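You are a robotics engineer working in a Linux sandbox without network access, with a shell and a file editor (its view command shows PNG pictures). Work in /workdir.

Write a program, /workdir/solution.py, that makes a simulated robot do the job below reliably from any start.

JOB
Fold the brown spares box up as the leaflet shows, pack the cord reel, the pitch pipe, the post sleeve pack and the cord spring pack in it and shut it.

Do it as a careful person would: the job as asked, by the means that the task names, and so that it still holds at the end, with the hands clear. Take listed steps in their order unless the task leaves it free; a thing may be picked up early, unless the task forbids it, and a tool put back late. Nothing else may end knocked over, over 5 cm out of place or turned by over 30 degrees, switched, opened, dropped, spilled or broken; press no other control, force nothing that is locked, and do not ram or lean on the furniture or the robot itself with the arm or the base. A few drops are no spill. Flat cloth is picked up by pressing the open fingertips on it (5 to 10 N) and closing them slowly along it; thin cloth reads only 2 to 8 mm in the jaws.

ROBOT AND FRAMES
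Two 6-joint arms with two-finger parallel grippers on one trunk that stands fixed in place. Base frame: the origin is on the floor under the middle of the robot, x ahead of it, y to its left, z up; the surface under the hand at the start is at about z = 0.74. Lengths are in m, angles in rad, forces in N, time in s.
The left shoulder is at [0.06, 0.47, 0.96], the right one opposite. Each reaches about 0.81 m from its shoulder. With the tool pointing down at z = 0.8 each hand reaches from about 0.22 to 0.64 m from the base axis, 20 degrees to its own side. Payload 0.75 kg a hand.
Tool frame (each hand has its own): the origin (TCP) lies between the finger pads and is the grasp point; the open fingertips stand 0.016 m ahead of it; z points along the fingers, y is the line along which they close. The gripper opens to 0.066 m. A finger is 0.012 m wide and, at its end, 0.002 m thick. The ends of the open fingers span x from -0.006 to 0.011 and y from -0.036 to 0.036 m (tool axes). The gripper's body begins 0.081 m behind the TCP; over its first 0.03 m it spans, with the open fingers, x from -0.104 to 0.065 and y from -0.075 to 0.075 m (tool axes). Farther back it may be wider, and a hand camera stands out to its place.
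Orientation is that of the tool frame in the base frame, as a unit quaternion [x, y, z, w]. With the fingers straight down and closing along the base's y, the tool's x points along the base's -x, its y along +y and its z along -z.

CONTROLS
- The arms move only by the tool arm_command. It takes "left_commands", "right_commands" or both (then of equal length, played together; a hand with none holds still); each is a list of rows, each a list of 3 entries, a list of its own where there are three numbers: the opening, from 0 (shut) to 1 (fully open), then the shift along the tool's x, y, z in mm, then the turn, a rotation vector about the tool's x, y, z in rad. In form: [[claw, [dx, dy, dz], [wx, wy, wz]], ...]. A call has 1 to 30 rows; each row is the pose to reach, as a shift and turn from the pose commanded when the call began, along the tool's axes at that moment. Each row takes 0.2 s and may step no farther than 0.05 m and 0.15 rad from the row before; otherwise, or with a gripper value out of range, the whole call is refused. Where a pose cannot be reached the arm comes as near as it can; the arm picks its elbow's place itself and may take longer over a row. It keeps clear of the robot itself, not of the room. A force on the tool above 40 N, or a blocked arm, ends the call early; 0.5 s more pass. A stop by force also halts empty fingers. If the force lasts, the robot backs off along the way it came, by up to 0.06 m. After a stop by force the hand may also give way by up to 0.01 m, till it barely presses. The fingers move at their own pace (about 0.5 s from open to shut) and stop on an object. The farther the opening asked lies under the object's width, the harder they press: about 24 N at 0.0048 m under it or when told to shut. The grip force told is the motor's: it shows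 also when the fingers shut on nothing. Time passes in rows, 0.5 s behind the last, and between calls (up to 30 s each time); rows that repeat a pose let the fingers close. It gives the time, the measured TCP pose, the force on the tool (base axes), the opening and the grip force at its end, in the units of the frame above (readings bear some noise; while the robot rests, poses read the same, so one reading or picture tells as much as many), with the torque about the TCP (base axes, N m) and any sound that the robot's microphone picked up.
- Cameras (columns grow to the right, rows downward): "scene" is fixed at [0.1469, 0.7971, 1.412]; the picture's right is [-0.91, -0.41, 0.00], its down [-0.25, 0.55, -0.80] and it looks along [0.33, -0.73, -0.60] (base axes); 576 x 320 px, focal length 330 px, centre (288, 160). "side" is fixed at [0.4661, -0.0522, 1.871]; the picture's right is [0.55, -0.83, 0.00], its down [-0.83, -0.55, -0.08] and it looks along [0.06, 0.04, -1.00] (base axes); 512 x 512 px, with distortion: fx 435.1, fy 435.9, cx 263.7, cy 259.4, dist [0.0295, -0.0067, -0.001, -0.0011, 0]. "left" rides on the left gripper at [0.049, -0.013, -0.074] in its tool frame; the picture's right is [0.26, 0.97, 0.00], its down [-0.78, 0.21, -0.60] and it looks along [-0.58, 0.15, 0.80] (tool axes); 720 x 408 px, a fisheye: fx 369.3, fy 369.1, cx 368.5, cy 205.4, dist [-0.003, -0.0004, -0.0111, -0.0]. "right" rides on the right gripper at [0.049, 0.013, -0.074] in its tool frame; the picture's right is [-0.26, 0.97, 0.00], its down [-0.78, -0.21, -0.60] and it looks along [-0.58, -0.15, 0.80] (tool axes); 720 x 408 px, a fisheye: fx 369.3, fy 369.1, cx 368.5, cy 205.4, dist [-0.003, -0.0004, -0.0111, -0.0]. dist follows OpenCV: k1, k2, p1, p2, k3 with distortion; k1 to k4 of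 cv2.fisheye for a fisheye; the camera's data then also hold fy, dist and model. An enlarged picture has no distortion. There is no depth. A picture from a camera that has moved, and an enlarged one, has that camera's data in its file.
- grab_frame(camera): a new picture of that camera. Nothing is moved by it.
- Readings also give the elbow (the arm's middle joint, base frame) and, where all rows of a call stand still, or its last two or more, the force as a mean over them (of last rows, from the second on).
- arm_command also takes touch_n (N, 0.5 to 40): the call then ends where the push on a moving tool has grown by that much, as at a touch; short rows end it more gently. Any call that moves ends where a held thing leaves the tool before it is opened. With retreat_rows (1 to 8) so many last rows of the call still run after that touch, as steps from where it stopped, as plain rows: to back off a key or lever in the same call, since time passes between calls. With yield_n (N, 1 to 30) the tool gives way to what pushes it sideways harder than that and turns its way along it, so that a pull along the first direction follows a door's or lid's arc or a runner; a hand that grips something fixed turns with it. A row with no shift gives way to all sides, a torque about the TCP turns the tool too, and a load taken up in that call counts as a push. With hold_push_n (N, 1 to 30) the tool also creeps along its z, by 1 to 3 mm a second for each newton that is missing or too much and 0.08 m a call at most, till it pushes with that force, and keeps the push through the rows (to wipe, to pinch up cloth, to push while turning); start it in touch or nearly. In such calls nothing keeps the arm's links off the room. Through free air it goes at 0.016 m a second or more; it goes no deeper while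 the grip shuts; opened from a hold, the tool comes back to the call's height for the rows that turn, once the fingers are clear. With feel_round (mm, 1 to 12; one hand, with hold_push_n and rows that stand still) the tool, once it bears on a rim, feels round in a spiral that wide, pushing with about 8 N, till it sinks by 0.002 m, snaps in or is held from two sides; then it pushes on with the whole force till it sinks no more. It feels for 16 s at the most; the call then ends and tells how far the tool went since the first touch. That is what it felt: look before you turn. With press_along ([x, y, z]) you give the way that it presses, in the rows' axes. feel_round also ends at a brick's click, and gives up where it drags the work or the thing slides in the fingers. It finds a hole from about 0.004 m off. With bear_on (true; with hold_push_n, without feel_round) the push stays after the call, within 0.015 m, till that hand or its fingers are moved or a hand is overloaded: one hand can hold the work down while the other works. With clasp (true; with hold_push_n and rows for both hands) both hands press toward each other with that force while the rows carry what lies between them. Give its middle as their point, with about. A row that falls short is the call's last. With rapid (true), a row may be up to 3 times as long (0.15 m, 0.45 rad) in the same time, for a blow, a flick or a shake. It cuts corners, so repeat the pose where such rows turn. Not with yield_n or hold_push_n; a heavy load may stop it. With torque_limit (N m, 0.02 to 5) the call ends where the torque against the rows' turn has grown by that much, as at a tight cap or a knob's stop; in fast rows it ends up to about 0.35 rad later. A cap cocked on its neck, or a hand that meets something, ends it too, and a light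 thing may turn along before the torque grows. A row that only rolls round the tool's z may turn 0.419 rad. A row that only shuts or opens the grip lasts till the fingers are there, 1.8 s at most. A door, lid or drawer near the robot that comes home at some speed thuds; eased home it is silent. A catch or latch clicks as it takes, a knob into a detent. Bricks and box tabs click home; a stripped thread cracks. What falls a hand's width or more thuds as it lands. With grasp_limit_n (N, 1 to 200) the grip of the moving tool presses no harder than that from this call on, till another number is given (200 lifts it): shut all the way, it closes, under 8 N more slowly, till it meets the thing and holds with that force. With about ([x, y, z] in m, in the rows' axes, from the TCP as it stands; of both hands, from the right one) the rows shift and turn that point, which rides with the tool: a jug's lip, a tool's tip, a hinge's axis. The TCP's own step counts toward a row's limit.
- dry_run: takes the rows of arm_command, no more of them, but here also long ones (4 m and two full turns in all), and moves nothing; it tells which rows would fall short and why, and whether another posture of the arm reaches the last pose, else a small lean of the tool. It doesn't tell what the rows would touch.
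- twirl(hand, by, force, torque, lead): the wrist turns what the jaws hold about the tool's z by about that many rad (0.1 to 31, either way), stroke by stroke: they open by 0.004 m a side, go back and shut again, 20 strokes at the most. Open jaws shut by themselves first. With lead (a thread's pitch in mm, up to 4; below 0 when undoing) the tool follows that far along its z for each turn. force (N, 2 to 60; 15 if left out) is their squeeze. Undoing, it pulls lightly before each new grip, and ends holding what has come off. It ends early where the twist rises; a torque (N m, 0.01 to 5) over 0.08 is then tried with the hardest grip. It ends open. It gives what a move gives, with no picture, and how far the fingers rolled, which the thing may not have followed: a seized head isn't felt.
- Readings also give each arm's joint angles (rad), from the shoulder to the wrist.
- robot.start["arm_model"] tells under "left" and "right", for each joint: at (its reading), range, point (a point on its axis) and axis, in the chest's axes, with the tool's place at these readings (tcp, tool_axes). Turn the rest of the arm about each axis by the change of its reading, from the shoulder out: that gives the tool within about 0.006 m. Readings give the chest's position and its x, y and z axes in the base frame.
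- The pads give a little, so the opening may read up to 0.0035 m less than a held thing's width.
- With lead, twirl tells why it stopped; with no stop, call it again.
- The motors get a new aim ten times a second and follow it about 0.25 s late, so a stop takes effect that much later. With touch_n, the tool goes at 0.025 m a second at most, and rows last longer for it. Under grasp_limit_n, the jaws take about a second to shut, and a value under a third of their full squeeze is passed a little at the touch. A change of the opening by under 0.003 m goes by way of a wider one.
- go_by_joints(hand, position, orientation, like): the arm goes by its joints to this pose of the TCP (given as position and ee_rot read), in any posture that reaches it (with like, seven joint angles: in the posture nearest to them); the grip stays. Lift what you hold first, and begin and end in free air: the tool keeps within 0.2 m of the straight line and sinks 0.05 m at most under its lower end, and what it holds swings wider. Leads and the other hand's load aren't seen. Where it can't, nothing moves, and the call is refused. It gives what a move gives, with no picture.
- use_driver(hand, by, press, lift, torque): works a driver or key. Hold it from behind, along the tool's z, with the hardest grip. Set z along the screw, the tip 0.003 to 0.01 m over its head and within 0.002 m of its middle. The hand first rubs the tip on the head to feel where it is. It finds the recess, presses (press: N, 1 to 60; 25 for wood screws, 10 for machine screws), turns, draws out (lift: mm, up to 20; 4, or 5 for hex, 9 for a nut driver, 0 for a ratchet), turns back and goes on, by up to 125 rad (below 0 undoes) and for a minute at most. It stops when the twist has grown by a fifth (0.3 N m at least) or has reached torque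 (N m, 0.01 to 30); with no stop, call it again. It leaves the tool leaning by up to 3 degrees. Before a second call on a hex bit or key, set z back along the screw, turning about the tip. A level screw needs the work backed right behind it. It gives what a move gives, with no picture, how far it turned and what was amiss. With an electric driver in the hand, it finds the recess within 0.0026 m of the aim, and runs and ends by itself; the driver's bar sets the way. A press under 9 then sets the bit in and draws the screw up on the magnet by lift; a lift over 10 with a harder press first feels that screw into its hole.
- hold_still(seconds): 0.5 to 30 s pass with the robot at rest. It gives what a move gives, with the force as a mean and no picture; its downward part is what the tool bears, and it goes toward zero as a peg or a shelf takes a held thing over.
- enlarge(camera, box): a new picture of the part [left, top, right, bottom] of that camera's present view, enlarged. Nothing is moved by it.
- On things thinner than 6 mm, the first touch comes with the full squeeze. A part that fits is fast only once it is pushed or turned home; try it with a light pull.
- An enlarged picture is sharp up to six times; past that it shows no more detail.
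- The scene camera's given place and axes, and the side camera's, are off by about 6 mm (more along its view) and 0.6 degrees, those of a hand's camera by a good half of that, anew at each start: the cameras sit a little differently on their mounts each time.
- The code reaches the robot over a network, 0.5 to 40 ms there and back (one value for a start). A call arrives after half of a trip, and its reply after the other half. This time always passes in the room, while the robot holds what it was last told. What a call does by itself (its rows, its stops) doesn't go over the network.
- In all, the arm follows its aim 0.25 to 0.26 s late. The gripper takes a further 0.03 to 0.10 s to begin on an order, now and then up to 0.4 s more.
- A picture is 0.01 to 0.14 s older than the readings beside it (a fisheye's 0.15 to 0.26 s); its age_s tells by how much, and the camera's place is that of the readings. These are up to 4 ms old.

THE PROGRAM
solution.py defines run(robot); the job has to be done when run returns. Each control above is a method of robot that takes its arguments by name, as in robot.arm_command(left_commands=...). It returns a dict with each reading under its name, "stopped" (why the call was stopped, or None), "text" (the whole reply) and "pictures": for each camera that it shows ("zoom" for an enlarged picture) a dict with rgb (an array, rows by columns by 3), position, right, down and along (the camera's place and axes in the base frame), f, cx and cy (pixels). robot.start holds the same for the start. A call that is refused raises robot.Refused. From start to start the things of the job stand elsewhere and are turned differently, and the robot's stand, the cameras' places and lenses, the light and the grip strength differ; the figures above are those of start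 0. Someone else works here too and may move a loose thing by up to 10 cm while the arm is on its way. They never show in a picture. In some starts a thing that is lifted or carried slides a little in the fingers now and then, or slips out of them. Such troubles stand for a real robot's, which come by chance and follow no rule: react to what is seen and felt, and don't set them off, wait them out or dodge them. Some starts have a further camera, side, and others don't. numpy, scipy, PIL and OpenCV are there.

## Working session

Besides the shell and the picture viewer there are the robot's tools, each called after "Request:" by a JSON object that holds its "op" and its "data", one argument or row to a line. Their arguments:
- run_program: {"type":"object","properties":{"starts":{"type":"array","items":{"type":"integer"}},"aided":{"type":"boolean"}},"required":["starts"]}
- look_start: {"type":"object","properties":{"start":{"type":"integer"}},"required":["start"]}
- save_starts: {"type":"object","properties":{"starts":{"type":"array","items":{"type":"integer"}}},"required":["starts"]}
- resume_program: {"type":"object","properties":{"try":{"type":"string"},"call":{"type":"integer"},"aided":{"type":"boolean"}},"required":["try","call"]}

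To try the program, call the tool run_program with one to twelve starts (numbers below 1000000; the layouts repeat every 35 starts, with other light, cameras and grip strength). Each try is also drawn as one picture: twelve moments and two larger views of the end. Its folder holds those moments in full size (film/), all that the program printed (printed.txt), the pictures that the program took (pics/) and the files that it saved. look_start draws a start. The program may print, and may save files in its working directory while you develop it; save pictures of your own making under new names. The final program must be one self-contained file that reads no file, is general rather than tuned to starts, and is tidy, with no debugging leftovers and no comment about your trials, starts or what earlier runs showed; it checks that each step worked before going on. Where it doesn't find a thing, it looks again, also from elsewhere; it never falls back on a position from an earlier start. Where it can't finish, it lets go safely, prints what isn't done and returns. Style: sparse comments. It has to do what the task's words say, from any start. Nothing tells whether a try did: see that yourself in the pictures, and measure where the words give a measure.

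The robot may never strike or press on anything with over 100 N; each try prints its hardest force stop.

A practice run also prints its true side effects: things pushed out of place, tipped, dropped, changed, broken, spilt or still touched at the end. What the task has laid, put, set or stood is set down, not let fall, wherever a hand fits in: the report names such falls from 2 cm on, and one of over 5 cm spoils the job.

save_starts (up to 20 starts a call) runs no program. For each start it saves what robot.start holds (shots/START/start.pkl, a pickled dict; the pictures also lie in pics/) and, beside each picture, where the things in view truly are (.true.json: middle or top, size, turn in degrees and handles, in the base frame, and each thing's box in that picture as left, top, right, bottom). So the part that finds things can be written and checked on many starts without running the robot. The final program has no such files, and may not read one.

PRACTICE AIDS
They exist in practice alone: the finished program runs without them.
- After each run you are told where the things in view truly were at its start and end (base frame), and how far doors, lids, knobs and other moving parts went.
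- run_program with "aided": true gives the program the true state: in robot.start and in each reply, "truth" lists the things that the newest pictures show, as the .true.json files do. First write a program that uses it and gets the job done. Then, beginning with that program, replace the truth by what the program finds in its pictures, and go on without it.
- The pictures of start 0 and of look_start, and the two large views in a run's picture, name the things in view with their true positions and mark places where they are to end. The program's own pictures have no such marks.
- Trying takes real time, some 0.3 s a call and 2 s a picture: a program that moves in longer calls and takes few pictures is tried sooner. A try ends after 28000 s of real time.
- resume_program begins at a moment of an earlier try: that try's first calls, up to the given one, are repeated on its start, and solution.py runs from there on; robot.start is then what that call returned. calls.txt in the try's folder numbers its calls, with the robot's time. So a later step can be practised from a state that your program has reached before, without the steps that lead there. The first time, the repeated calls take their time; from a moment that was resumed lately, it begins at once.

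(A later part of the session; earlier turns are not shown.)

```bash
cd /workdir; cat src/e_fold.py
```

```text
# ---------------------------------------------------------------- folding

def ear_name(side, end):
    return f'{SIDES[side]}_{"back" if end > 0 else "front"}_ear'


def easier_roll(arm, path):
    """Of the two ways to hold the jaws, the sign that leaves the wrist more room along path(sign)."""
    def strain(sign):
        joints = [arm.solve(g.p, g.R) for g in path(sign)]
        if any(q is None for q in joints) or np.abs(np.diff(joints, axis=0)).max(initial=0) > 2.5:
            return 9
        return max(abs(q[5]) for q in joints)
    return min((1, -1), key=strain)


def tip_extent(R, way):
    return 0.006 * abs(way @ R[:, 0]) + 0.002 * abs(way @ R[:, 1])


def touching_with(R, way, p):
    """Where the tip is when its corner that is foremost along way is at p."""
    return p - R[:, :2] @ (np.sign(way @ R[:, :2]) * [0.006, 0.0015])


def standing(p, R):
    """Where the tip is when its lowest corner is at p."""
    return p + Z * tip_extent(R, Z)


def reaching(arm, points):
    """A nearly upright hand that reaches all the points."""
    way = np.mean(points, 0) - arm.shoulder
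    for roll, lean in product((0, 45, -45, 90, -90, 135, -135), sorted(range(-20, 50, 5), key=lambda lean: abs(lean - 11))):
        R = leaning(bearing(way), lean, roll)
        if all(arm.easy(p + Z * up, R) is not None for p in points for up in (0, 0.12)):
            return R
    raise Failed(f'the {arm.name} hand does not reach {points[0].round(3)}')


class Hook:
    """A hand whose fingers close across a crease. Places are those of the outer finger's pad, from the crease."""

    def __init__(self, arm, crease, out, slant, lean, length):
        self.arm, self.crease, self.out, self.slant = arm, crease, out, slant
        self.roll = {}
        for self.sign in (1, -1):
            self.lean(lean)
            q = arm.solve(self.at(length, 0).p, self.R)
            self.roll[self.sign] = 9 if q is None else abs(q[5])
        self.sign = min(self.roll, key=self.roll.get)
        self.lean(lean)

    def lean(self, degrees):
        self.R = rot(cross(self.out, Z) * -rad(degrees)) @ frame(self.slant - Z, self.out * self.sign)

    def at(self, outward, up, opening=66, force=None):
        pad = standing(self.crease + (self.out * outward + Z * up) * MM, self.R)
        return Goal(pad - self.R[:, 1] * self.sign * opening * MM / 2, self.R, opening / 66, force)

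    def measured(self):
        p, R = self.arm.pose
        pad = p + R[:, 1] * self.sign * self.arm.width / 2 - Z * tip_extent(R, Z) - self.crease
        return pad @ self.out / MM, pad[2] / MM


class Folder:
    """The moves that fold the box. Each begins and ends with the hands free."""

    def __init__(self, robot):
        self.rig, self.box = Rig(robot), None

    @property
    def front(self):
        return self.rig.right if self.box.mirror > 0 else self.rig.left

    @property
    def back(self):
        return self.rig.left if self.box.mirror > 0 else self.rig.right

    def approach(self, goals, height=0.1):
        """Brings the hands close, then makes sure that the box has stayed where it was."""
        self.rig.travel(goals, height)
        self.rig.settle(*goals)
        if not self.rig.sees(self.box, goals):
            raise Failed('the box has moved')

    def reaches(self, step):
        rig, box = self.rig, self.box
        self.rig = Rehearsal(rig)
        try:
            step()
            return True
        except Failed:
            return False
        finally:
            self.rig, self.box = rig, box

    def drag(self, to):
        """Draws the blank over the table under two fingertips."""
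        box, rig = self.box, self.rig
        spots = {self.front: (0, -20), self.back: (0, 240)}
        turns = {a: reaching(a, [box.at(*s, 3), to.at(*s, 3)]) for a, s in spots.items()}

        def on(share, push=0):
            b = box.changed((to.state - box.state) * share)
            return {a: [Goal(standing(b.at(*s, 3), turns[a]), force=unit(to.at(*s) - box.at(*s)) * push - Z * 5)]
                    for a, s in spots.items()}

        self.approach({a: Goal(box.at(*s, 20), turns[a], 0) for a, s in spots.items()})
        rig.move(on(0), speed=0.05, wait=1)
        self.note('pressed', self.front, None)
        self.note('pressed', self.back)
        rig.move({a: [on(share, 2.5)[a][0] for share in np.linspace(0, 1, 6)[1:]] for a in spots}, speed=0.06, wait=1)
        self.note('dragged', self.front, None)
        self.note('dragged', self.back)
        rig.rise(*spots)
        self.box = to

    def hold(self, arm, spot, heading, lean):
        """The goal above the spot where a hand will hold the card down."""
        self.holder, self.spot = arm, self.box.at(*spot, 3)
        return {arm: Goal(self.spot + Z * 0.015, self.box.leaning(heading, lean), 0)}

    def bear(self, force=10, against=0):
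        return [Goal(standing(self.spot, self.holder.aim[1]), force=against - Z * force)]

    def start_side(self, side):
        """Pinches a back ear across its width, one finger in the slit, and turns the side up enough to leave a gap."""
        box, rig, arm = self.box, self.rig, self.back
        hook = Hook(arm, box.at(side * 96.5, 109), box.along(side, 0), box.along(0, -0.45 - 0.25 * side), 6.5, 50)
        self.approach({arm: hook.at(55, 12, 52), **self.hold(self.front, (side * 55, -45), 90, 35)})
        rig.move({arm: [hook.at(55, 0, 45.8, -Z)], self.holder: self.bear(0) + self.bear(9)}, speed=0.03, wait=1, grasp_limit_n=30)
        self.note('down', arm, None)
        rig.move({arm: [hook.at(48, 0, 45.8, -Z - hook.out * 5)]}, speed=0.03, wait=1)
        self.note('edge', arm, None)
        hook.lean(-1)
        rig.move({arm: [hook.at(48.5, 0, 45.8, -Z * 3 - hook.out * 2)]}, speed=0.03, wait=1)
        self.note('level', arm, None)
        hook.lean(0)
        held = hook.at(48.8, 0, 45.6)
        rig.go(arm, held.p, held.R, 39 / 66, -Z * 2, wait=3)
        self.note('shut', arm, None)
        if not rig.holds(arm, 42, 48):
            rig.go(arm, grip=48.5 / 66, force=0 * Z, wait=2, grasp_limit_n=200)
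            raise Failed('the finger did not find the slit')

        def rolled(degrees, opening):
            at, turn = box.at(side * 96.5, 0, 1.5), rot(cross(hook.out, Z) * rad(degrees))
            return Goal(at + turn @ (held.p - at), turn @ held.R, opening / 66, 0 * Z)

        rig.move({arm: [rolled(5, 39)]}, speed=0.02)
        rig.move({arm: [rolled(17, 39), rolled(29, 39)]}, speed=0.05, wait=5)
        self.note('rolled', arm)
        rig.move({arm: [rolled(20, 39), rolled(11, 39)]}, speed=0.06)
        rig.move({arm: [rolled(11, 48.5)]}, wait=2, grasp_limit_n=200)
        rig.go(arm, arm.aim[0] + Z * 0.015, speed=0.05)
        rig.rise(*rig.arms)
        self.box = box.bent(**{SIDES[side] + '_side': 8})

    def fold_side(self, side):
        """Hooks a side that stands a little off the table and lays it over, while the other hand holds the card down."""
        box, rig, name, length = self.box, self.rig, SIDES[side] + '_side', 50.8
        if side > 0:
            arm, y, slant, holding = self.front, -55, 0.5, self.hold(self.back, (-30, 0), -90, 40)
        else:
            arm, y, slant, holding = self.back, 25, -0.2, self.hold(self.front, (40, -40), 90, 40)
        top, force, seconds = (160, 7, 6) if box[name] < 60 else (166, 10, 9)
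        hook = Hook(arm, box.at(side * 96.5, y), box.along(side, 0), box.along(0, slant), 10, length)
        self.approach({arm: hook.at(length + 7, 20), **holding})

        def behind(angle, r, force):
            c, s = np.cos(rad(angle)), np.sin(rad(angle))
            return hook.at(r * c + 1.5 * s, r * s + 1.5 - 1.5 * c, force=force * (Z * c - hook.out * s))

        push = -hook.out * 5
        path = [hook.at(length + 7, 1.5), hook.at(length - 1, 1.5, force=push)]
        rig.move({arm: path, self.holder: self.bear(0) + self.bear(13, -push / 2)}, speed=0.04)
        path = [hook.at(length * np.cos(rad(a)) - 1, length * np.sin(rad(a)) - low, force=push + Z) for a, low in ((20, 7), (35, 8), (50, 10))]
        rig.move({arm: path}, speed=0.04)
        self.note('50', arm)
        path = [behind(angle, length - 12, 4) for angle in range(70, top, 15)] + [behind(top, length - 12, force)]
        rig.move({arm: path, self.holder: self.bear(13, -push / 2) * 4 + self.bear(10)}, speed=0.06, wait=int(seconds * 5))
        self.note('top', arm)
        rig.move({arm: [behind(angle, length - 10, 0) for angle in (140, 120, 100, 75)]}, speed=0.1)
        rig.rise(*rig.arms)
        self.box = box.bent(**{name: 88})

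    def fold_ear(self, side, end):
        """Turns an ear round its corner and pinches it towards its wall."""
        box, rig = self.box, self.rig
        arm, name = self.back if end > 0 else self.front, ear_name(side, end)
        holding = self.hold(self.front, (0, -15), 90, 22) if end > 0 else self.hold(self.back, (0, 45), -90, 38)
        hook = Hook(arm, box.at(side * 96.5, end * 83.3), box.along(side, 0), box.along(0, -end * (0.65 + 0.15 * end)), 0, 0)

        def goals(*places):
            path = [hook.at(outer, 8, opening) for outer, _, opening in places]
            return [Goal(g.p + box.along(0, end * place[1]) * MM, g.R, g.grip) for g, place in zip(path, places)]

        fresh, start = box[name] < 60, min(44, 33 - 36 * np.tan(rad(box[name])))
        self.approach({arm: goals((start, 36, 66) if fresh else (8, 62, 50))[0], **holding})
        rig.move({self.holder: self.bear(0) + self.bear(11)}, speed=0.05)
        if fresh:
            rig.move({arm: goals((min(0, start), 42, 66), (-25, 36, 66), (-40, 18, 66), (-42, -7, 66))}, speed=0.06, wait=2)
            self.note('105', arm)
            rig.move({arm: goals((-40, 62, 66), (8, 62, 50))}, speed=0.1)
            self.note('back', arm)
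        rig.move({arm: goals((8, 0, 48), (6, -15, 40), (4, -28, 32), (2, -36, 24 if fresh else 20))}, speed=0.06, wait=26)
        self.note('pinch', arm)
        rig.move({arm: goals((5, -25, 36), (8, 0, 48), (8, 30, 48))}, speed=0.1)
        rig.rise(*rig.arms)
        self.box = box.bent(**{name: 88})

    def roll_front(self, x=55):
        """Lifts the tray by a side to get under the front panel, then raises it and rolls the inner wall over the ears."""
        box, rig, arm = self.box, self.rig, self.front
        hook = Hook(arm, box.at(x, -86.6), box.along(0, -1), 0 * Z, 45, 107)
        wall = Hook(self.back, box.at(96.5, 35), box.along(1, 0), box.along(0, -0.8), 0, 0)

        def way(degrees):
            return A([np.cos(rad(degrees)), np.sin(rad(degrees))])

        def inner(wall, top, roll, s):
            return A([0, 1.5]) + 50.9 * way(wall) + 6.8 * way(wall + top) + s * way(wall + roll) + 1.5 * way(wall + roll - 90)

        def behind(wall, top, roll, opening):
            tip = inner(wall, top, roll, 49) - 12 * way(max(wall + roll, 66))
            return hook.at(*(tip - opening * way(135)), opening)

        def astride(top, roll, lean, s):
            tip, across = inner(90, top, roll, s), way(-lean)
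            corner = A([1.5, 53.5]) - tip
            opening = max((1.5 - tip[0]) / across[0], corner @ across - 0.08 * corner @ way(90 - lean))
            hook.lean(lean)
            return hook.at(*(tip + across * opening), opening, -Z * 3)

        self.approach({arm: hook.at(122, 12, 0), self.back: wall.at(15, 28, 30)})
        rig.move({self.back: [wall.at(1.5, 28, 0)]}, wait=3)
        rig.move({self.back: [wall.at(1.5, 62, 0)]}, speed=0.05, wait=1)
        rig.move({arm: [hook.at(116, 7, 0), hook.at(100, 7, 0)]}, speed=0.05)
        self.note('under', arm)
        rig.move({arm: [behind(13, 4, 6, 0), behind(20, 6, 10, 0)], self.back: [wall.at(1.5, 40, 0), wall.at(1.5, 28, 0, -Z * 4)]}, speed=0.04)
        rig.move({arm: [behind(34, 9, 16, 0), behind(50, 10, 17, 0), behind(70, 10, 17, 20), behind(90, 10, 17, 40)]}, speed=0.05)
        self.note(17, arm)
        rig.move({arm: [behind(90, 35, 45, 52), behind(90, 62, 72, 60)]}, speed=0.05)
        self.note(72, arm)
        for top, roll, lean, s in (85, 96, 32, 40), (96, 120, 18, 43), (96, 140, 5, 45), (96, 155, -2, 46):
            rig.move({arm: [astride(top, roll, lean, s)]}, speed=0.05)
            self.note(roll, arm)
        hook.lean(-5)
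        rig.move({arm: [hook.at(1.5, 11, 27, 0 * Z)]}, speed=0.05)
        hook.lean(3)
        rig.move({arm: [Goal(grip=0), Goal(hook.at(1.5, 11, 10).p, hook.R)]}, speed=0.03, wait=2)
        self.note('squeezed', arm)
        for k in range(3):
            rig.move({arm: [Goal()]}, wait=3)
            self.note('more', arm)
            if rig.holds(arm, 0, 10.5):
                break
        hook.lean(-6)
        rig.move({arm: [Goal(R=hook.R), Goal(force=-Z * 6)]}, speed=0.03, wait=2)
        self.note('rocked', arm)
        rig.move({arm: [hook.at(8, 14, 24, 0 * Z)], self.back: [wall.at(12, 28, 24, 0 * Z)]}, wait=3)
        self.note('open', arm)
        rig.rise(*rig.arms)
        self.box = box.bent(**{name: 90 for name in PANELS if 'front' in name or name.endswith(('side', 'top', 'inner_wall'))})

    def press_tabs(self):
        box, rig, arm = self.box, self.rig, self.front
        top = box.at(0, -81, 54)
        hook = Hook(arm, top, box.along(1, 0), 0 * Z, 0, 0)
        self.approach({arm: Goal(top + Z * 0.012, hook.R, 0.6)})
        for force in 6, 12, 18:
            rig.move({arm: [Goal(top, force=-Z * force)]}, speed=0.04, wait=3)
            self.note(f'press {force}', arm)
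            if rig.clicks > 1:
                break
        rig.rise(arm)

    def side_grasp(self, box, sign):
        R = frame(box.along(0, 0.5, -1), box.along(sign, 0))
        return Goal(standing(box.at(96.5, -36, 26), R), R, 0, 0 * Z)

    def take_side(self, later=()):
        """The front hand takes the far side between its jaws, pointing to the lid, and bears down on it."""
        rig, arm = self.rig, self.front
        sign = easier_roll(arm, lambda sign: [self.side_grasp(b, sign) for b in (self.box, *later)])
        grasp = self.side_grasp(self.box, sign)
        self.approach({arm: Goal(grasp.p, grasp.R, 0.55)})
        rig.move({arm: [grasp]}, wait=3)
        self.note('side taken', arm)
        if not rig.holds(arm, 1, 6):
            raise Failed('the side is not between the jaws')
        rig.go(arm, force=-Z * 5, speed=0.05)
        return sign

    def leave_side(self):
        self.rig.go(self.front, force=0 * Z, speed=0.05)
        self.rig.go(self.front, grip=0.45, wait=3)
        self.rig.rise(self.front)

    def slide(self, to):
        """Moves the tray over the table by its far side."""
        way = [self.box.changed((to.state - self.box.state) * share) for share in np.linspace(0, 1, 7)]
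        sign = self.take_side(way)
        self.rig.move({self.front: [self.side_grasp(b, sign) for b in way]}, speed=0.08, wait=1, carrying=True)
        self.box = to
        self.leave_side()

    def raise_lid(self, x=58):
        """Tips the tray to get a finger under the flap, then pushes the lid over till the back wall stands."""
        box, rig, arm = self.box, self.rig, self.back
        hook = Hook(arm, box.at(x, 86.6), box.along(0, 1), 0 * Z, 45, 256)

        def tipped(degrees, force=0):
            edge, turn = box.at(-98, 0), rot(cross(box.along(1, 0), Z) * rad(degrees))
            return Goal(edge + turn @ (grasp.p - edge), turn @ grasp.R, force=-Z * force)

        def behind(wall, lid, y, lean, clear=0):
            hook.lean(lean)
            return Goal(box.bent(back_wall=wall, lid=lid).on('lid', x, y, -3 - clear), hook.R, 0, 0 * Z)

        grasp = self.side_grasp(box, self.take_side())
        rig.travel({arm: hook.at(272, 22, 0)})
        rig.move({self.front: [tipped(8), tipped(16)]}, speed=0.06, wait=1)
        self.note('tipped', self.front, pic=True)
        rig.move({arm: [hook.at(246, 20, 0), hook.at(241, 42, 0)]}, speed=0.06)
        rig.move({arm: [behind(10, 6, 329, 45, 12), behind(18, 12, 329, 45, 8)], self.front: [tipped(8), tipped(0, 5)]}, speed=0.06)
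        self.note('under', arm, pic=True)
        stages = [behind(28, 19, 326, 45, 3), behind(40, 29, 324, 48), behind(51, 38, 325, 52), behind(61, 46, 327, 55)]
        rig.move({arm: stages}, speed=0.1, wait=30)
        self.note('steep', arm, shape=box.bent(back_wall=61, lid=46))
        rig.move({arm: stages[-2::-1] + [behind(20, 14, 326, 45), behind(20, 14, 365, 45)]})
        self.note('rest', arm, pic=True, shape=box.bent(back_wall=26, lid=21))
        rig.move({arm: [hook.at(235, 20, 0), hook.at(60, 18, 0)]}, speed=0.1)
        self.note('low', arm, pic=True, shape=box.bent(back_wall=40, lid=35))
        rig.move({arm: [behind(48, 0, 120, 45), behind(62, 0, 125, 45), behind(77, 0, 127, 45), behind(91, 0, 128, 45), Goal(force=box.along(0, -8))]},
                 speed=0.05, wait=35)
        self.note('holder', self.front)
        self.note('up', arm, pic=True, shape=box.bent(back_wall=90, lid=27, flap=3))
        rig.move({arm: [behind(70, 0, 127, 45), hook.at(45, 28, 0), hook.at(130, 40, 0), hook.at(190, 150, 0), hook.at(190, 270, 0)]})
        self.note('rest', arm, pic=True, shape=box.bent(back_wall=52, lid=25))
        self.box = box.bent(back_wall=43, lid=30)
        self.leave_side()

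    def bend(self, panel, spot, pointing, stages, seconds, rest, away, slack=0):
        """Pinches a panel of the raised lid and turns it about its crease through the stages (hinge angles)."""
        box, rig, arm = self.box, self.rig, self.back

        def holding(b, sign, grip=0, back=0):
            R = frame(b.way(panel, *pointing), b.way(panel, 0, 0, sign))
            return Goal(b.on(panel, *spot) - R[:, 2] * back * MM, R, grip)

        shapes = [box.bent(**stage) for stage in stages if stage[panel] > box[panel] + 5]
        sign = easier_roll(arm, lambda sign: [holding(b, sign) for b in [box] + shapes])
        ready = holding(box, sign, 1, 75)
        self.take_side()
        rig.swing({arm: Goal(ready.p + Z * 0.055 + box.along(0, 0.06), ready.R, 1)})
        rig.move({arm: [ready, holding(box, sign, 1)]})
        self.note('before', arm, shape=box)
        rig.move({arm: [Goal(grip=0)]}, wait=4)
        self.note('pinched', arm)
        if not rig.holds(arm, 1, 12):
            raise Failed('the card is not between the jaws')
        rig.move({arm: [holding(b, sign) for b in shapes]}, speed=0.08, wait=int(seconds * 5))
        self.note('bent', arm, pic=True, shape=shapes[-1])
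        self.box = box.bent(**{panel: rest})
        back = [holding(b, sign) for b in shapes[-2::-1] if b[panel] > rest + 10]
        eased = holding(self.box.bent(lid=box['lid'] - slack), sign)
        rig.move({arm: back + [eased]}, speed=0.1)
        rig.move({arm: [Goal(grip=0.5)]}, wait=2)
        rig.move({arm: [Goal(holding(self.box, sign, back=back_off).p) for back_off in (0, away)]})
        self.note('free', arm, shape=self.box)
        rig.rise(arm, height=0.28)
        self.leave_side()

    def bend_wing(self, side):
        wing = SIDES[side] + '_wing'
        self.bend(wing, (side * 125, 263), (-side * 0.5, -1), [{wing: a} for a in (25, 50, 75, 95, 115, 135, 147, 158)], 8, 92, 70)

    def bend_flap(self):
        wall, lid = self.box['back_wall'], self.box['lid']
        stages = [dict(flap=a, back_wall=wall - low * 0.1, lid=lid - low * 0.9) for a, low in ((25, 4), (50, 10), (75, 17), (97, 23), (118, 29))]
        self.bend('flap', (-40, 316), (0.5, -1), stages, 4, 65, 42, 20)

    def lower_lid(self):
        """Pushes the lid over close to its crease, so that the back wall stands before the wings pass the ears."""
        box, rig = self.box, self.rig
        stop = Hook(self.front, box.at(0, -88), box.along(0, -1), 0 * Z, 52, 0)
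        push = Hook(self.back, box.at(0, 88), box.along(0, 1), 0 * Z, 50, 0)

        def pushing(wall, lid, up, force):
            shape = box.bent(back_wall=wall, lid=lid)
            return Goal(shape.on('lid', 0, 137.5 + up, 0), push.R, 0, shape.way('lid', 0, 0, 1) * force)

        rig.swing({self.back: push.at(220, 250, 0)})
        self.approach({self.front: stop.at(12, 30, 0), self.back: push.at(170, 45, 0)})
        rig.move({self.front: [stop.at(2, 30, 0)], self.back: [push.at(65, 45, 0)]}, speed=0.1)
        self.note('behind', self.back, pic=True, shape=box)
        for wall, lid, up, force in (52, 32, 17, 1), (68, 37, 17, 2), (85, 41, 17, 3), (90, 45, 18, 4), (90, 54, 25, 4), (90, 62, 34, 3.5):
            rig.move({self.back: [pushing(wall, lid, up, force)], self.front: [Goal(force=box.along(0, 0.7 * force))]}, speed=0.05)
            self.note(f'{wall} {lid}', self.back, shape=box.bent(back_wall=wall, lid=lid))
        self.note('stop', self.front, pic=True)
        self.box = box.bent(back_wall=90, lid=62)

    def tuck_flap(self):
        """One jaw takes the lid over while the other turns the flap in; the second hand backs the box."""
        box, rig, arm = self.box, self.rig, self.front
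        tuck = Hook(arm, box.at(0, -88), box.along(0, -1), 0 * Z, 15, 0)
        stop = Hook(self.back, box.at(0, 88), box.along(0, 1), 0 * Z, 50, 0)

        def on_lid(lid, behind, lean, opening, force):
            _, y, z = box.local(box.bent(lid=lid).on('lid', 0, 300.5 - behind, 0))
            tuck.lean(lean)
            return tuck.at(opening * np.cos(rad(lean)) - 88 - y, z - opening * np.sin(rad(lean)), opening, force)

        def astride(lid, flap, push=0, down=0):
            lean = max(6, lid - 63)
            across, deep = 37 * np.cos(rad(lean + 90 - lid)), 37 * np.sin(rad(lean + 90 - lid))
            ahead = ((deep - 1.5) * np.cos(rad(flap)) + 1.5) / np.sin(rad(flap))
            return on_lid(lid, across - ahead, lean, 37, box.along(0, push, -down))

        rig.move({arm: [Goal(force=0 * Z), tuck.at(45, 40, 0), tuck.at(40, 170, 37), on_lid(48, 14, 6, 37, 0 * Z)]})
        rig.move({arm: [on_lid(51, 14, 6, 37, 0 * Z)]}, speed=0.06)
        rig.settle(arm, within=0.002)
        self.note('above', arm, pic=True, shape=box)
        rig.move({arm: [on_lid(60, 15, 6, 37, 0 * Z), astride(69, 55, 0, 0.5)]}, speed=0.06)
        self.note('caught', arm, pic=True)
        rig.move({self.back: [stop.at(-20, 85, 0, 0 * Z), stop.at(14, 62, 0), stop.at(10, 45, 0), stop.at(-1, 45, 0)]}, speed=0.08)
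        self.note('backed', self.back)
        for lid, flap, force in (70, 85, 2.5), (70, 106, 4.5), (75, 108, 4.5), (80.5, 104, 4):
            rig.move({arm: [astride(lid, flap, force, 1)], self.back: [Goal(force=box.along(0, -force))]}, speed=0.04)
            self.note(f'{lid} {flap}', arm)
        rig.make_up(arm, -Z)
        self.note('deep', arm, pic=True)
        self.note('stop', self.back)
        down = -arm.force[2]
        rig.move({arm: [astride(80.5, 88, 0, down)], self.back: [Goal(force=0 * Z)]}, speed=0.02)
        self.note('eased', arm, pic=True)
        self.note('stop', self.back)
        rig.move({arm: [on_lid(83, 30, 0, 37, -Z * down)]}, speed=0.03)
        self.note('turned', arm, pic=True)
        rig.move({arm: [on_lid(90.5, 33, -5, 37, -Z * (down + 1))]}, speed=0.03)
        rig.make_up(arm, -Z)
        rig.move({arm: [Goal()]}, wait=40)
        self.note('pressed', arm, pic=True)
        rig.move({arm: [on_lid(80, 33, -5, 37, 0 * Z)], self.back: [stop.at(12, 46, 0)]}, speed=0.04)
        self.note('free', arm, pic=True)
        rig.rise(*rig.arms, height=0.12)
        self.box = box.bent(back_wall=89, lid=91, flap=88)
```

```bash
cd /workdir; cat src/f_pack.py src/g_job.py
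```

```text
# ---------------------------------------------------------------- packing

OVER_THINGS, OVER_WALLS = 0.034, 0.064
SLOTS = [(x, y) for y in (34, -34) for x in (43, -43)]


def gripping(p, R):
    """Where the fingertips are when they hold a thing whose foot is at p."""
    return p + R[:, 2] * [1, 1, 0] * 0.007 + Z * (0.005 + 0.02 * abs(R[2, 1]))


def carries(arm, R, route, turn):
    """Whether the arm follows the route without a jump, turning the thing on the first leg."""
    poses = [(route[0] + (route[1] - route[0]) * s, rot_z(turn * s) @ R) for s in np.linspace(0, 1, 9)]
    joints = [arm.easy(gripping(p, R), R) for p, R in poses + [(p, poses[-1][1]) for p in route[2:]]]
    return all(q is not None for q in joints) and np.abs(np.diff(joints, axis=0)).max() < 1


class Packer(Folder):
    """Picks the things up and sets them down. A grasp is the hand's orientation, which turns with the thing."""

    def __init__(self, robot):
        super().__init__(robot)
        self.items = [Item(*row) for row in ITEMS]

    def others(self, item):
        return [i for i in self.items if i is not item and i.p is not None]

    def grasps(self, arm, item, most=45):
        """The grasps that the arm reaches, each with its cost; the most upright and roomy first."""
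        tops = [i.corners(*i.p[:2], i.yaw)[1] for i in self.others(item)]
        card = self.box.points(*EDGES[:2])[::3]
        near = np.vstack([[Z * 9], card[card[:, 2] > TABLE + 0.01], *tops, *((c + np.roll(c, 1, 0)) / 2 for c in tops)])
        headings = range(0, 360, 20) if item.round else np.degrees(item.yaw) + A([0, 180])
        found = []
        for heading, lean, tilt in product(headings, range(-min(most, 30), most + 1, 5), (0, 6, -6, 12, -12)[:5 if most else 1]):
            R = leaning(heading, lean) @ rot(X * rad(tilt))
            q = arm.easy(gripping(item.p, R), R)
            if q is not None and arm.easy(gripping(item.p + Z * 0.04, R), R) is not None:
                tips = [item.p + Z * 0.015 + R[:, 1] * s * (item.size[1] / 2 + 0.012) for s in (1, -1)]
                room = cdist(np.vstack([tips, arm.body(q)]), near).min()
                found.append((abs(lean) + 3 * abs(tilt) + 2 * abs(q[5]) + 1500 * max(0, 0.022 - room), R))
        return sorted(found, key=lambda grasp: grasp[0])

    def carry(self, item, plan):
        """plan() gives the arm, the grasp, the route of the thing's foot, and its turn about the vertical."""
        rig, was = self.rig, item.p
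        arm, R = plan()[:2]
        rig.travel({arm: Goal(gripping(item.p, R) + R @ [0.018, 0, -0.075], R, 1)}, height=0.12)
        rig.move({arm: [Goal()]}, wait=1)
        if not item.find([rig.look(arm)]):
            item.p = None
            raise Failed(f'the {item.name} is not where it was')
        if np.linalg.norm(item.p - was) > 0.015:
            raise Failed(f'the {item.name} has moved')

        arm, R, route, turn = plan()
        at, opening = gripping(item.p, R), min(1, (item.size[1] + 0.017) / FULL_OPEN)
        rig.swing({arm: Goal(at - R[:, 2] * 0.06, R, opening)})
        rig.go(arm, at - R[:, 2] * 0.03)
        rig.settle(arm)
        rig.go(arm, at, speed=0.06)
        rig.go(arm, grip=0, wait=4)
        item.p, down = None, rot_z(turn) @ R
        self.check_grip(arm, item)
        rig.move({arm: [Goal(at + Z * 0.01), Goal(gripping(route[0], R))]}, speed=0.06, carrying=True)
        rig.move({arm: [Goal(gripping(p, down), down) for p in route[1:-1]]}, speed=0.12, carrying=True)
        rig.settle(arm, within=0.002)
        self.check_grip(arm, item)
        rig.go(arm, gripping(route[-1], down), force=-Z, speed=0.06, carrying=True, wait=1)
        rig.make_up(arm, -Z, 3)
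        self.check_grip(arm, item)
        rig.go(arm, grip=(item.size[1] + 0.009) / FULL_OPEN, force=0 * Z, wait=3)
        item.p, item.yaw = A([*route[-1][:2], TABLE]), item.yaw + turn
        rig.go(arm, arm.aim[0] - down[:, 2] * 0.03, speed=0.08)
        rig.rise(arm, height=0.12)

    def check_grip(self, arm, item):
        self.note_item(f'width {arm.width * 1000:.1f}', item)
        if not -0.006 < arm.width - item.size[1] < 0.003:
            raise Failed(f'the {item.name} is not between the jaws')

    def by_nearness(self, item):
        return sorted(self.rig.arms, key=lambda a: np.linalg.norm(a.shoulder - item.p))

    def upright(self, item, within):
        arm = self.by_nearness(item)[0]
        return np.linalg.norm((item.p - arm.shoulder)[:2]) < within and bool(self.grasps(arm, item, 0))

    def set_aside(self, item, room):
        """Sets it down on the nearest cell of room where a hand can take it from above."""
        def plan():
            arm = self.by_nearness(item)[0]
            reach = np.linalg.norm((GRID - arm.shoulder)[..., :2], axis=2)
            apart = [np.linalg.norm(GRID - i.p, axis=2) > 0.095 for i in self.others(item)]
            spots = GRID[np.all([room, reach > 0.23, reach < 0.53, GRID[..., 1] * arm.side > 0, *apart], 0)]
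            spots = spots[np.argsort(np.linalg.norm(spots - item.p, axis=1))]
            for (_, R), to in product(self.grasps(arm, item)[:3], spots[::20]):
                turn = wrap(rad(bearing(to - arm.shoulder) - bearing(item.p - arm.shoulder)))
                route = [item.p + Z * OVER_THINGS, to + Z * OVER_THINGS, to]
                if carries(arm, R, route, turn):
                    return arm, R, route, turn
            raise Failed(f'no place is found to set the {item.name} aside')
        if self.grasps(self.by_nearness(item)[0], item):
            self.carry(item, plan)
        else:
            self.draw_near(item)

    def draw_near(self, item):
        """Draws a thing that no grasp reaches towards the middle of the arm's range, under a fingertip."""
        rig, arm = self.rig, self.by_nearness(item)[0]
        top = item.p + Z * item.size[2]
        to = top + unit((arm.shoulder + [0.4, -0.08 * arm.side, 0] - top) * [1, 1, 0]) * 0.06
        R, item.p = reaching(arm, [top, to]), None
        rig.travel({arm: Goal(standing(top + Z * 0.015, R), R, 0)}, height=0.12)
        rig.move({arm: [Goal(standing(top, R), force=-Z * 4), Goal(standing(to, R))]}, speed=0.05)
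        rig.rise(arm)

    def put_in(self, item):
        """Brings it in over a side, well in front of the wings, with the hand's large camera turned from the lid."""
        box = self.box

        def plan():
            taken = [i.p for i in self.others(item) if i.packed]
            free = [slot for slot in SLOTS if all(np.linalg.norm(box.at(*slot) - p) > 0.045 for p in taken)]
            across, side = box.along(1, 0) if item.round else box.along(0, 1), np.sign(box.local(item.p)[0])
            for arm in self.by_nearness(item):
                ways = [(cost, R, wrap(rad(bearing(across * s) - bearing(R[:, 1]))))
                        for cost, R in self.grasps(arm, item, 0) for s in (1, -1)]
                ways.sort(key=lambda way: way[0] + 4 * abs(way[2]))
                for (x, y), (_, R, turn) in product(sorted(free, key=lambda slot: -slot[0] * side), ways):
                    route = [item.p + Z * OVER_THINGS, box.at(side * 155, -25) + Z * OVER_THINGS]
                    route += [box.at(*spot) + Z * OVER_WALLS for spot in ((side * 155, -25), (x, -25), (x, y))] + [box.at(x, y, 3)]
                    if rot_z(turn) @ R[:, 0] @ box.along(0, 1) > -0.5 and carries(arm, R, route, turn):
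                        return arm, R, route, turn
            raise Failed(f'no hand takes the {item.name} to the box')
        self.carry(item, plan)


# ---------------------------------------------------------------- the job

# x, y towards the front wall and turn of the box for each part of the work
FOLDING, BENDING, PACKING = (0.411, 0.028, 1.5), (0.368, -0.018, -11), (0.39, 0, 90)
LIFTING = {1: (0.4, 0.02, 1), -1: (0.419, 0.04, 2.5)}
STANDING = {1: (0.411, 0.05, 3), -1: (0.421, 0.035, 1.5)}
# x, y, z, heading, lean and roll of the left hand; the right one mirrors it
SURVEY = [(0.30, 0.44, 1.04, 0, -5, 15), (0.27, 0.20, 1.04, 10, 0, 15), (0.36, 0.30, 1.04, 70, -5, 15)]
SIGHTS = [(0.415, 0.17, 1.03, -90, -5, 15), (0.33, 0.16, 0.95, 0, 0, 0), (0.30, 0.17, 0.88, -40, 25, 20),
          (0.45, 0.20, 0.86, -100, 30, -25), (0.40, 0.17, 0.93, -30, 10, 100), (0.36, 0.15, 0.84, -30, 0, -20)]
LID_PARTS = ('back_wall', 'lid', 'flap', 'far_wing', 'near_wing')


def both(rig, x, y, z, heading, lean, roll, middle=0.0):
    return {a: Goal(A([x, middle + y * a.side, z]), leaning(heading * a.side, lean, roll * a.side), 1) for a in rig.arms}


def eye_at(arm, p, heading, lean):
    """The goal that brings a hand's camera to p."""
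    R = leaning(heading, lean, 15 * arm.side)
    return Goal(p - R @ [0.046, -0.013 * arm.side, -0.09], R, 1)


class Job(Packer):
    todo = 'finding the blank'

    def free_height(self):
        return max(0.12, self.box.outlines()[:, 2].max() - TABLE + 0.05) if self.box else 0.12

    def survey(self, higher=0.0):
        """Views of the whole table."""
        rig, views = self.rig, []
        rig.rise(*rig.arms, height=self.free_height())
        for k, (x, y, z, *turn) in enumerate(SURVEY):
            views += rig.look_from(both(rig, x + higher / 2, y, z + higher, *turn))
            if k < 2:
                views.append(rig.overview(GRID[::20, ::20].reshape(-1, 3)))
        return views

    def calibrate(self, views, reaches):
        """Looks at the flat blank from many postures to learn the errors of joints and cameras."""
        rig = self.rig
        for sight in SIGHTS:
            views += rig.look_from(both(rig, *sight, np.clip(0.6 * self.box.at(0, 70)[1], -0.04, 0.04)))
            if sight[2] == 0.88:
                views.append(rig.overview(self.box.outlines() * 1.2 - self.box.at(0, 70) * 0.2))
        self.box, errors, misses = calibrate(views, roughly(views, self.box), rig.errors, reaches)
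        good = len(misses) > 500 and np.median(misses) < 0.8
        if good:
            rig.errors = errors
            for arm in rig.arms:
                arm.correct(errors[arm.name])
                arm.sight = past_fingers([v for v in views if v.arm is arm])
        self.note_cal(views, misses)
        return good

    def find_blank(self):
        for higher in 0, 0.03, -0.04:
            views = self.survey(higher)
            self.box = find_box(views, Box([0, 0, 0]))
            if misfit(views, self.box) < 0.3 and self.calibrate(views, (40, 30, 20, 12, 6, 4)):
                return views
        raise Failed('the blank is not found')

    def find(self, item, views=None):
        for higher in 0, 0.03, -0.04:
            if item.find(views or self.survey(higher)):
                return
            views = None
        raise Failed(f'the {item.name} is not found')

    def sights(self, higher):
        """Where the hands look at the box from."""
        box, up = self.box, Z * higher
        if abs(box.along(0, 1)[0]) > 0.7:
            return {a: eye_at(a, A([0.33, 0.21 * a.side, 1.13]) + up, -75 * a.side, 0) for a in self.rig.arms}
        ahead, back = bearing(box.along(0, 1)), bearing(box.along(0, -1))
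        if self.free_height() > 0.16:
            return {self.front: eye_at(self.front, box.at(0, -175, 390) + up, ahead, 10),
                    self.back: eye_at(self.back, box.at(-150, 260, 410) + up, bearing(box.along(1, -0.6)), 5)}
        box = box.moved_to(*FOLDING) if abs(box.local(box.moved_to(*FOLDING).at(0, 0))[:2]).max() > 70 else box
        return {self.front: eye_at(self.front, box.at(0, -190, 380) + up, ahead, -5),
                self.back: eye_at(self.back, box.at(0, 210, 380) + up, back, -5)}

    def measure(self, loose=()):
        """Finds the box's place and the angles of the loose creases."""
        rig, views, expected = self.rig, [], self.box
        rig.rise(*rig.arms)
        for again in range(3):
            if again:
                views += self.survey(0.02 * (again - 1))
                self.box = max(self.box, Box(find_box(views, self.box).state, self.box.mirror), key=partial(overlap, views))
            else:
                views += rig.look_from(self.sights(0))
                views.append(rig.overview(self.box.outlines() * 1.3 - self.box.at(0, 50) * 0.3))
            self.box, misses = exactly(views, roughly(views, self.box, loose), loose)
            for name in loose:
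                if name.endswith('_ear') or name.endswith('_side') and self.box[name] > 45:
                    self.box = self.box.bent(**{name: plainest(views, self.box, name, expected[name])})
            self.note_fit(views, loose, misses)
            if misfit(views, self.box) < 0.04 and np.sum(misses < 1.5) > 60:
                return views
        raise Failed('the box is not seen as it should be')

    def repeat(self, what, action, done, loose=(), place=None, tries=3):
        """Does a step, looks at the result, and does it again while that falls short."""
        self.todo, reason = what, None
        for _ in range(tries):
            if done():
                return
            if place:
                self.bring(place, partial(self.reaches, action))
                self.todo = what
            try:
                action()
            except Failed as failure:
                reason = failure
                self.note_failed(failure)
                self.rig.let_go(self.free_height())
            self.measure(loose)
        if not done():
            raise Failed(reason or 'it did not stay as it was put')

    def bring(self, place, there=None):
        """Moves the box to where both hands reach what comes next."""
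        def near():
            return np.all(np.abs(self.box.pose - self.box.moved_to(*place).pose) < [0.015, 0.02, 0.08])

        def move():
            (self.slide if self.box['front_wall'] > 60 else self.drag)(self.box.moved_to(*place))
        self.repeat('moving the box into reach', move, there or near, tries=6)

    def working_room(self):
        """The cells that the blank and the low parts of the hands will pass over."""
        to, mask = self.box.moved_to(*FOLDING), np.zeros(GRID.shape[:2], np.uint8)
        way = [self.box.changed((to.state - self.box.state) * share) for share in np.linspace(0, 1, 12)]
        for box in way + [to.moved_to(*place) for place in (*LIFTING.values(), *STANDING.values())]:
            mask |= painted(cells(box.outlines()), mask.shape)
        for x, ends in ((35, 80), (-360, 0)), ((35, 80), (0, 400)), ((-170, 160), (-150, 150)):
            cv2.fillConvexPoly(mask, cv2.convexHull(cells([to.at(*corner) for corner in product(x, ends)])), 1)
        return cv2.distanceTransform(1 - mask, cv2.DIST_L2, 5) * CELL

    def handle(self, item, what, action, done):
        self.todo, reason = what, None
        for _ in range(6):
            if item.p is None:
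                self.find(item)
            if done():
                return
            was = item.p
            try:
                action()
            except Failed as failure:
                reason = failure
                self.note_failed(failure)
                self.rig.let_go(0.12)
                item.p = None if item.p is was else item.p
        raise Failed(reason or 'it did not stay where it was put')

    def clear_table(self, views):
        """Sets aside the things that lie in the way, or too far off to be taken from above."""
        for item in self.items:
            self.todo = f'finding the {item.name}'
            self.find(item, views)
        clearance = self.working_room()
        ground = from_above(views, lambda v: v.table, 0.01).astype(np.uint8)
        for item in self.items:
            cv2.circle(ground, cells(item.p).tolist(), 14, 1, -1)
        ground |= clearance == 0
        ground = cv2.morphologyEx(ground, cv2.MORPH_CLOSE, np.ones((3, 3)))
        self.room = (cv2.distanceTransform(ground, cv2.DIST_L2, 5) * CELL > 0.055) & (GRID[..., 0] > 0.28)

        def clear(item):
            return clearance[tuple(cells(item.p)[::-1])] > item.size[0] / 2 + 0.012 and self.upright(item, 0.55)

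        for item in sorted(self.items, key=lambda i: i.p[0]):
            self.handle(item, f'setting the {item.name} aside', partial(self.set_aside, item, self.room & (clearance > 0.06)),
                        partial(clear, item))

    def fold_tray(self):
        for side, name in SIDES.items():
            self.repeat(f'lifting the {name} side', partial(self.start_side, side), lambda: self.box[name + '_side'] > 4,
                        [name + '_side'], LIFTING[side], 5)
        for side, name in SIDES.items():
            self.repeat(f'folding the {name} side up', partial(self.fold_side, side), lambda: self.box[name + '_side'] > 79,
                        [name + '_side', ear_name(side, 1), ear_name(side, -1)], STANDING[side])
        self.fold_ears(-1)
        self.repeat('rolling the front wall over', self.roll_front, lambda: self.box['front_wall'] > 80, ['front_wall'], FOLDING)
        self.repeat('pressing the tabs home', self.press_tabs, lambda: self.rig.clicks > 1)
        self.fold_ears(1)

    def fold_ears(self, end):
        for side in SIDES:
            ear = ear_name(side, end)
            self.repeat(f'folding the {ear.replace("_", " ")} in', partial(self.fold_ear, side, end), lambda: self.box[ear] > 76,
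                        [ear], FOLDING)

    def fold_lid(self):
        self.repeat('raising the back wall', self.raise_lid, lambda: self.box['back_wall'] > 25, LID_PARTS[:3], FOLDING)
        for side, name in SIDES.items():
            self.repeat(f'folding the {name} wing in', partial(self.bend_wing, side), lambda: self.box[name + '_wing'] > 80,
                        (*LID_PARTS[:3], name + '_wing'), BENDING)
        self.repeat('folding the flap in', self.bend_flap, lambda: self.box['flap'] > 45, LID_PARTS[:3], BENDING)

    def inside(self, item):
        x, y, _ = self.box.local(item.p)
        return abs(x) < 80 and abs(y) < 70

    def pack_one(self, item):
        if not self.upright(item, 0.565):
            away = np.abs(GRID[..., 1] - self.box.pose[1]) > 0.2
            return self.set_aside(item, self.room & away)
        self.put_in(item)
        if not item.find(self.measure()):
            item.p = None

    def pack(self):
        self.bring(PACKING)
        for item in self.items:
            self.handle(item, f'packing the {item.name}', partial(self.pack_one, item), partial(self.inside, item))
            item.packed = True

    def shut(self):
        def close():
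            self.lower_lid()
            self.tuck_flap()
        self.repeat('shutting the lid', close, lambda: self.box['back_wall'] + self.box['lid'] > 174, LID_PARTS[:2], BENDING)

    def begin(self):
        self.clear_table(self.find_blank())
        self.bring(FOLDING)
        self.todo = 'measuring the blank'
        if not self.calibrate([], (15, 8, 5, 4)):
            raise Failed('its outline is not seen well enough')

    def work(self):
        for part in self.begin, self.fold_tray, self.fold_lid, self.pack, self.shut:
            part()


def run(robot):
    job = Job(robot)
    try:
        job.work()
        print('Done: the box is folded, packed and shut.')
    except (Failed, robot.Refused) as failure:
        print(f'Not done: {job.todo} and all that follows it ({failure}).')
        job.rig.let_go(job.free_height())
```

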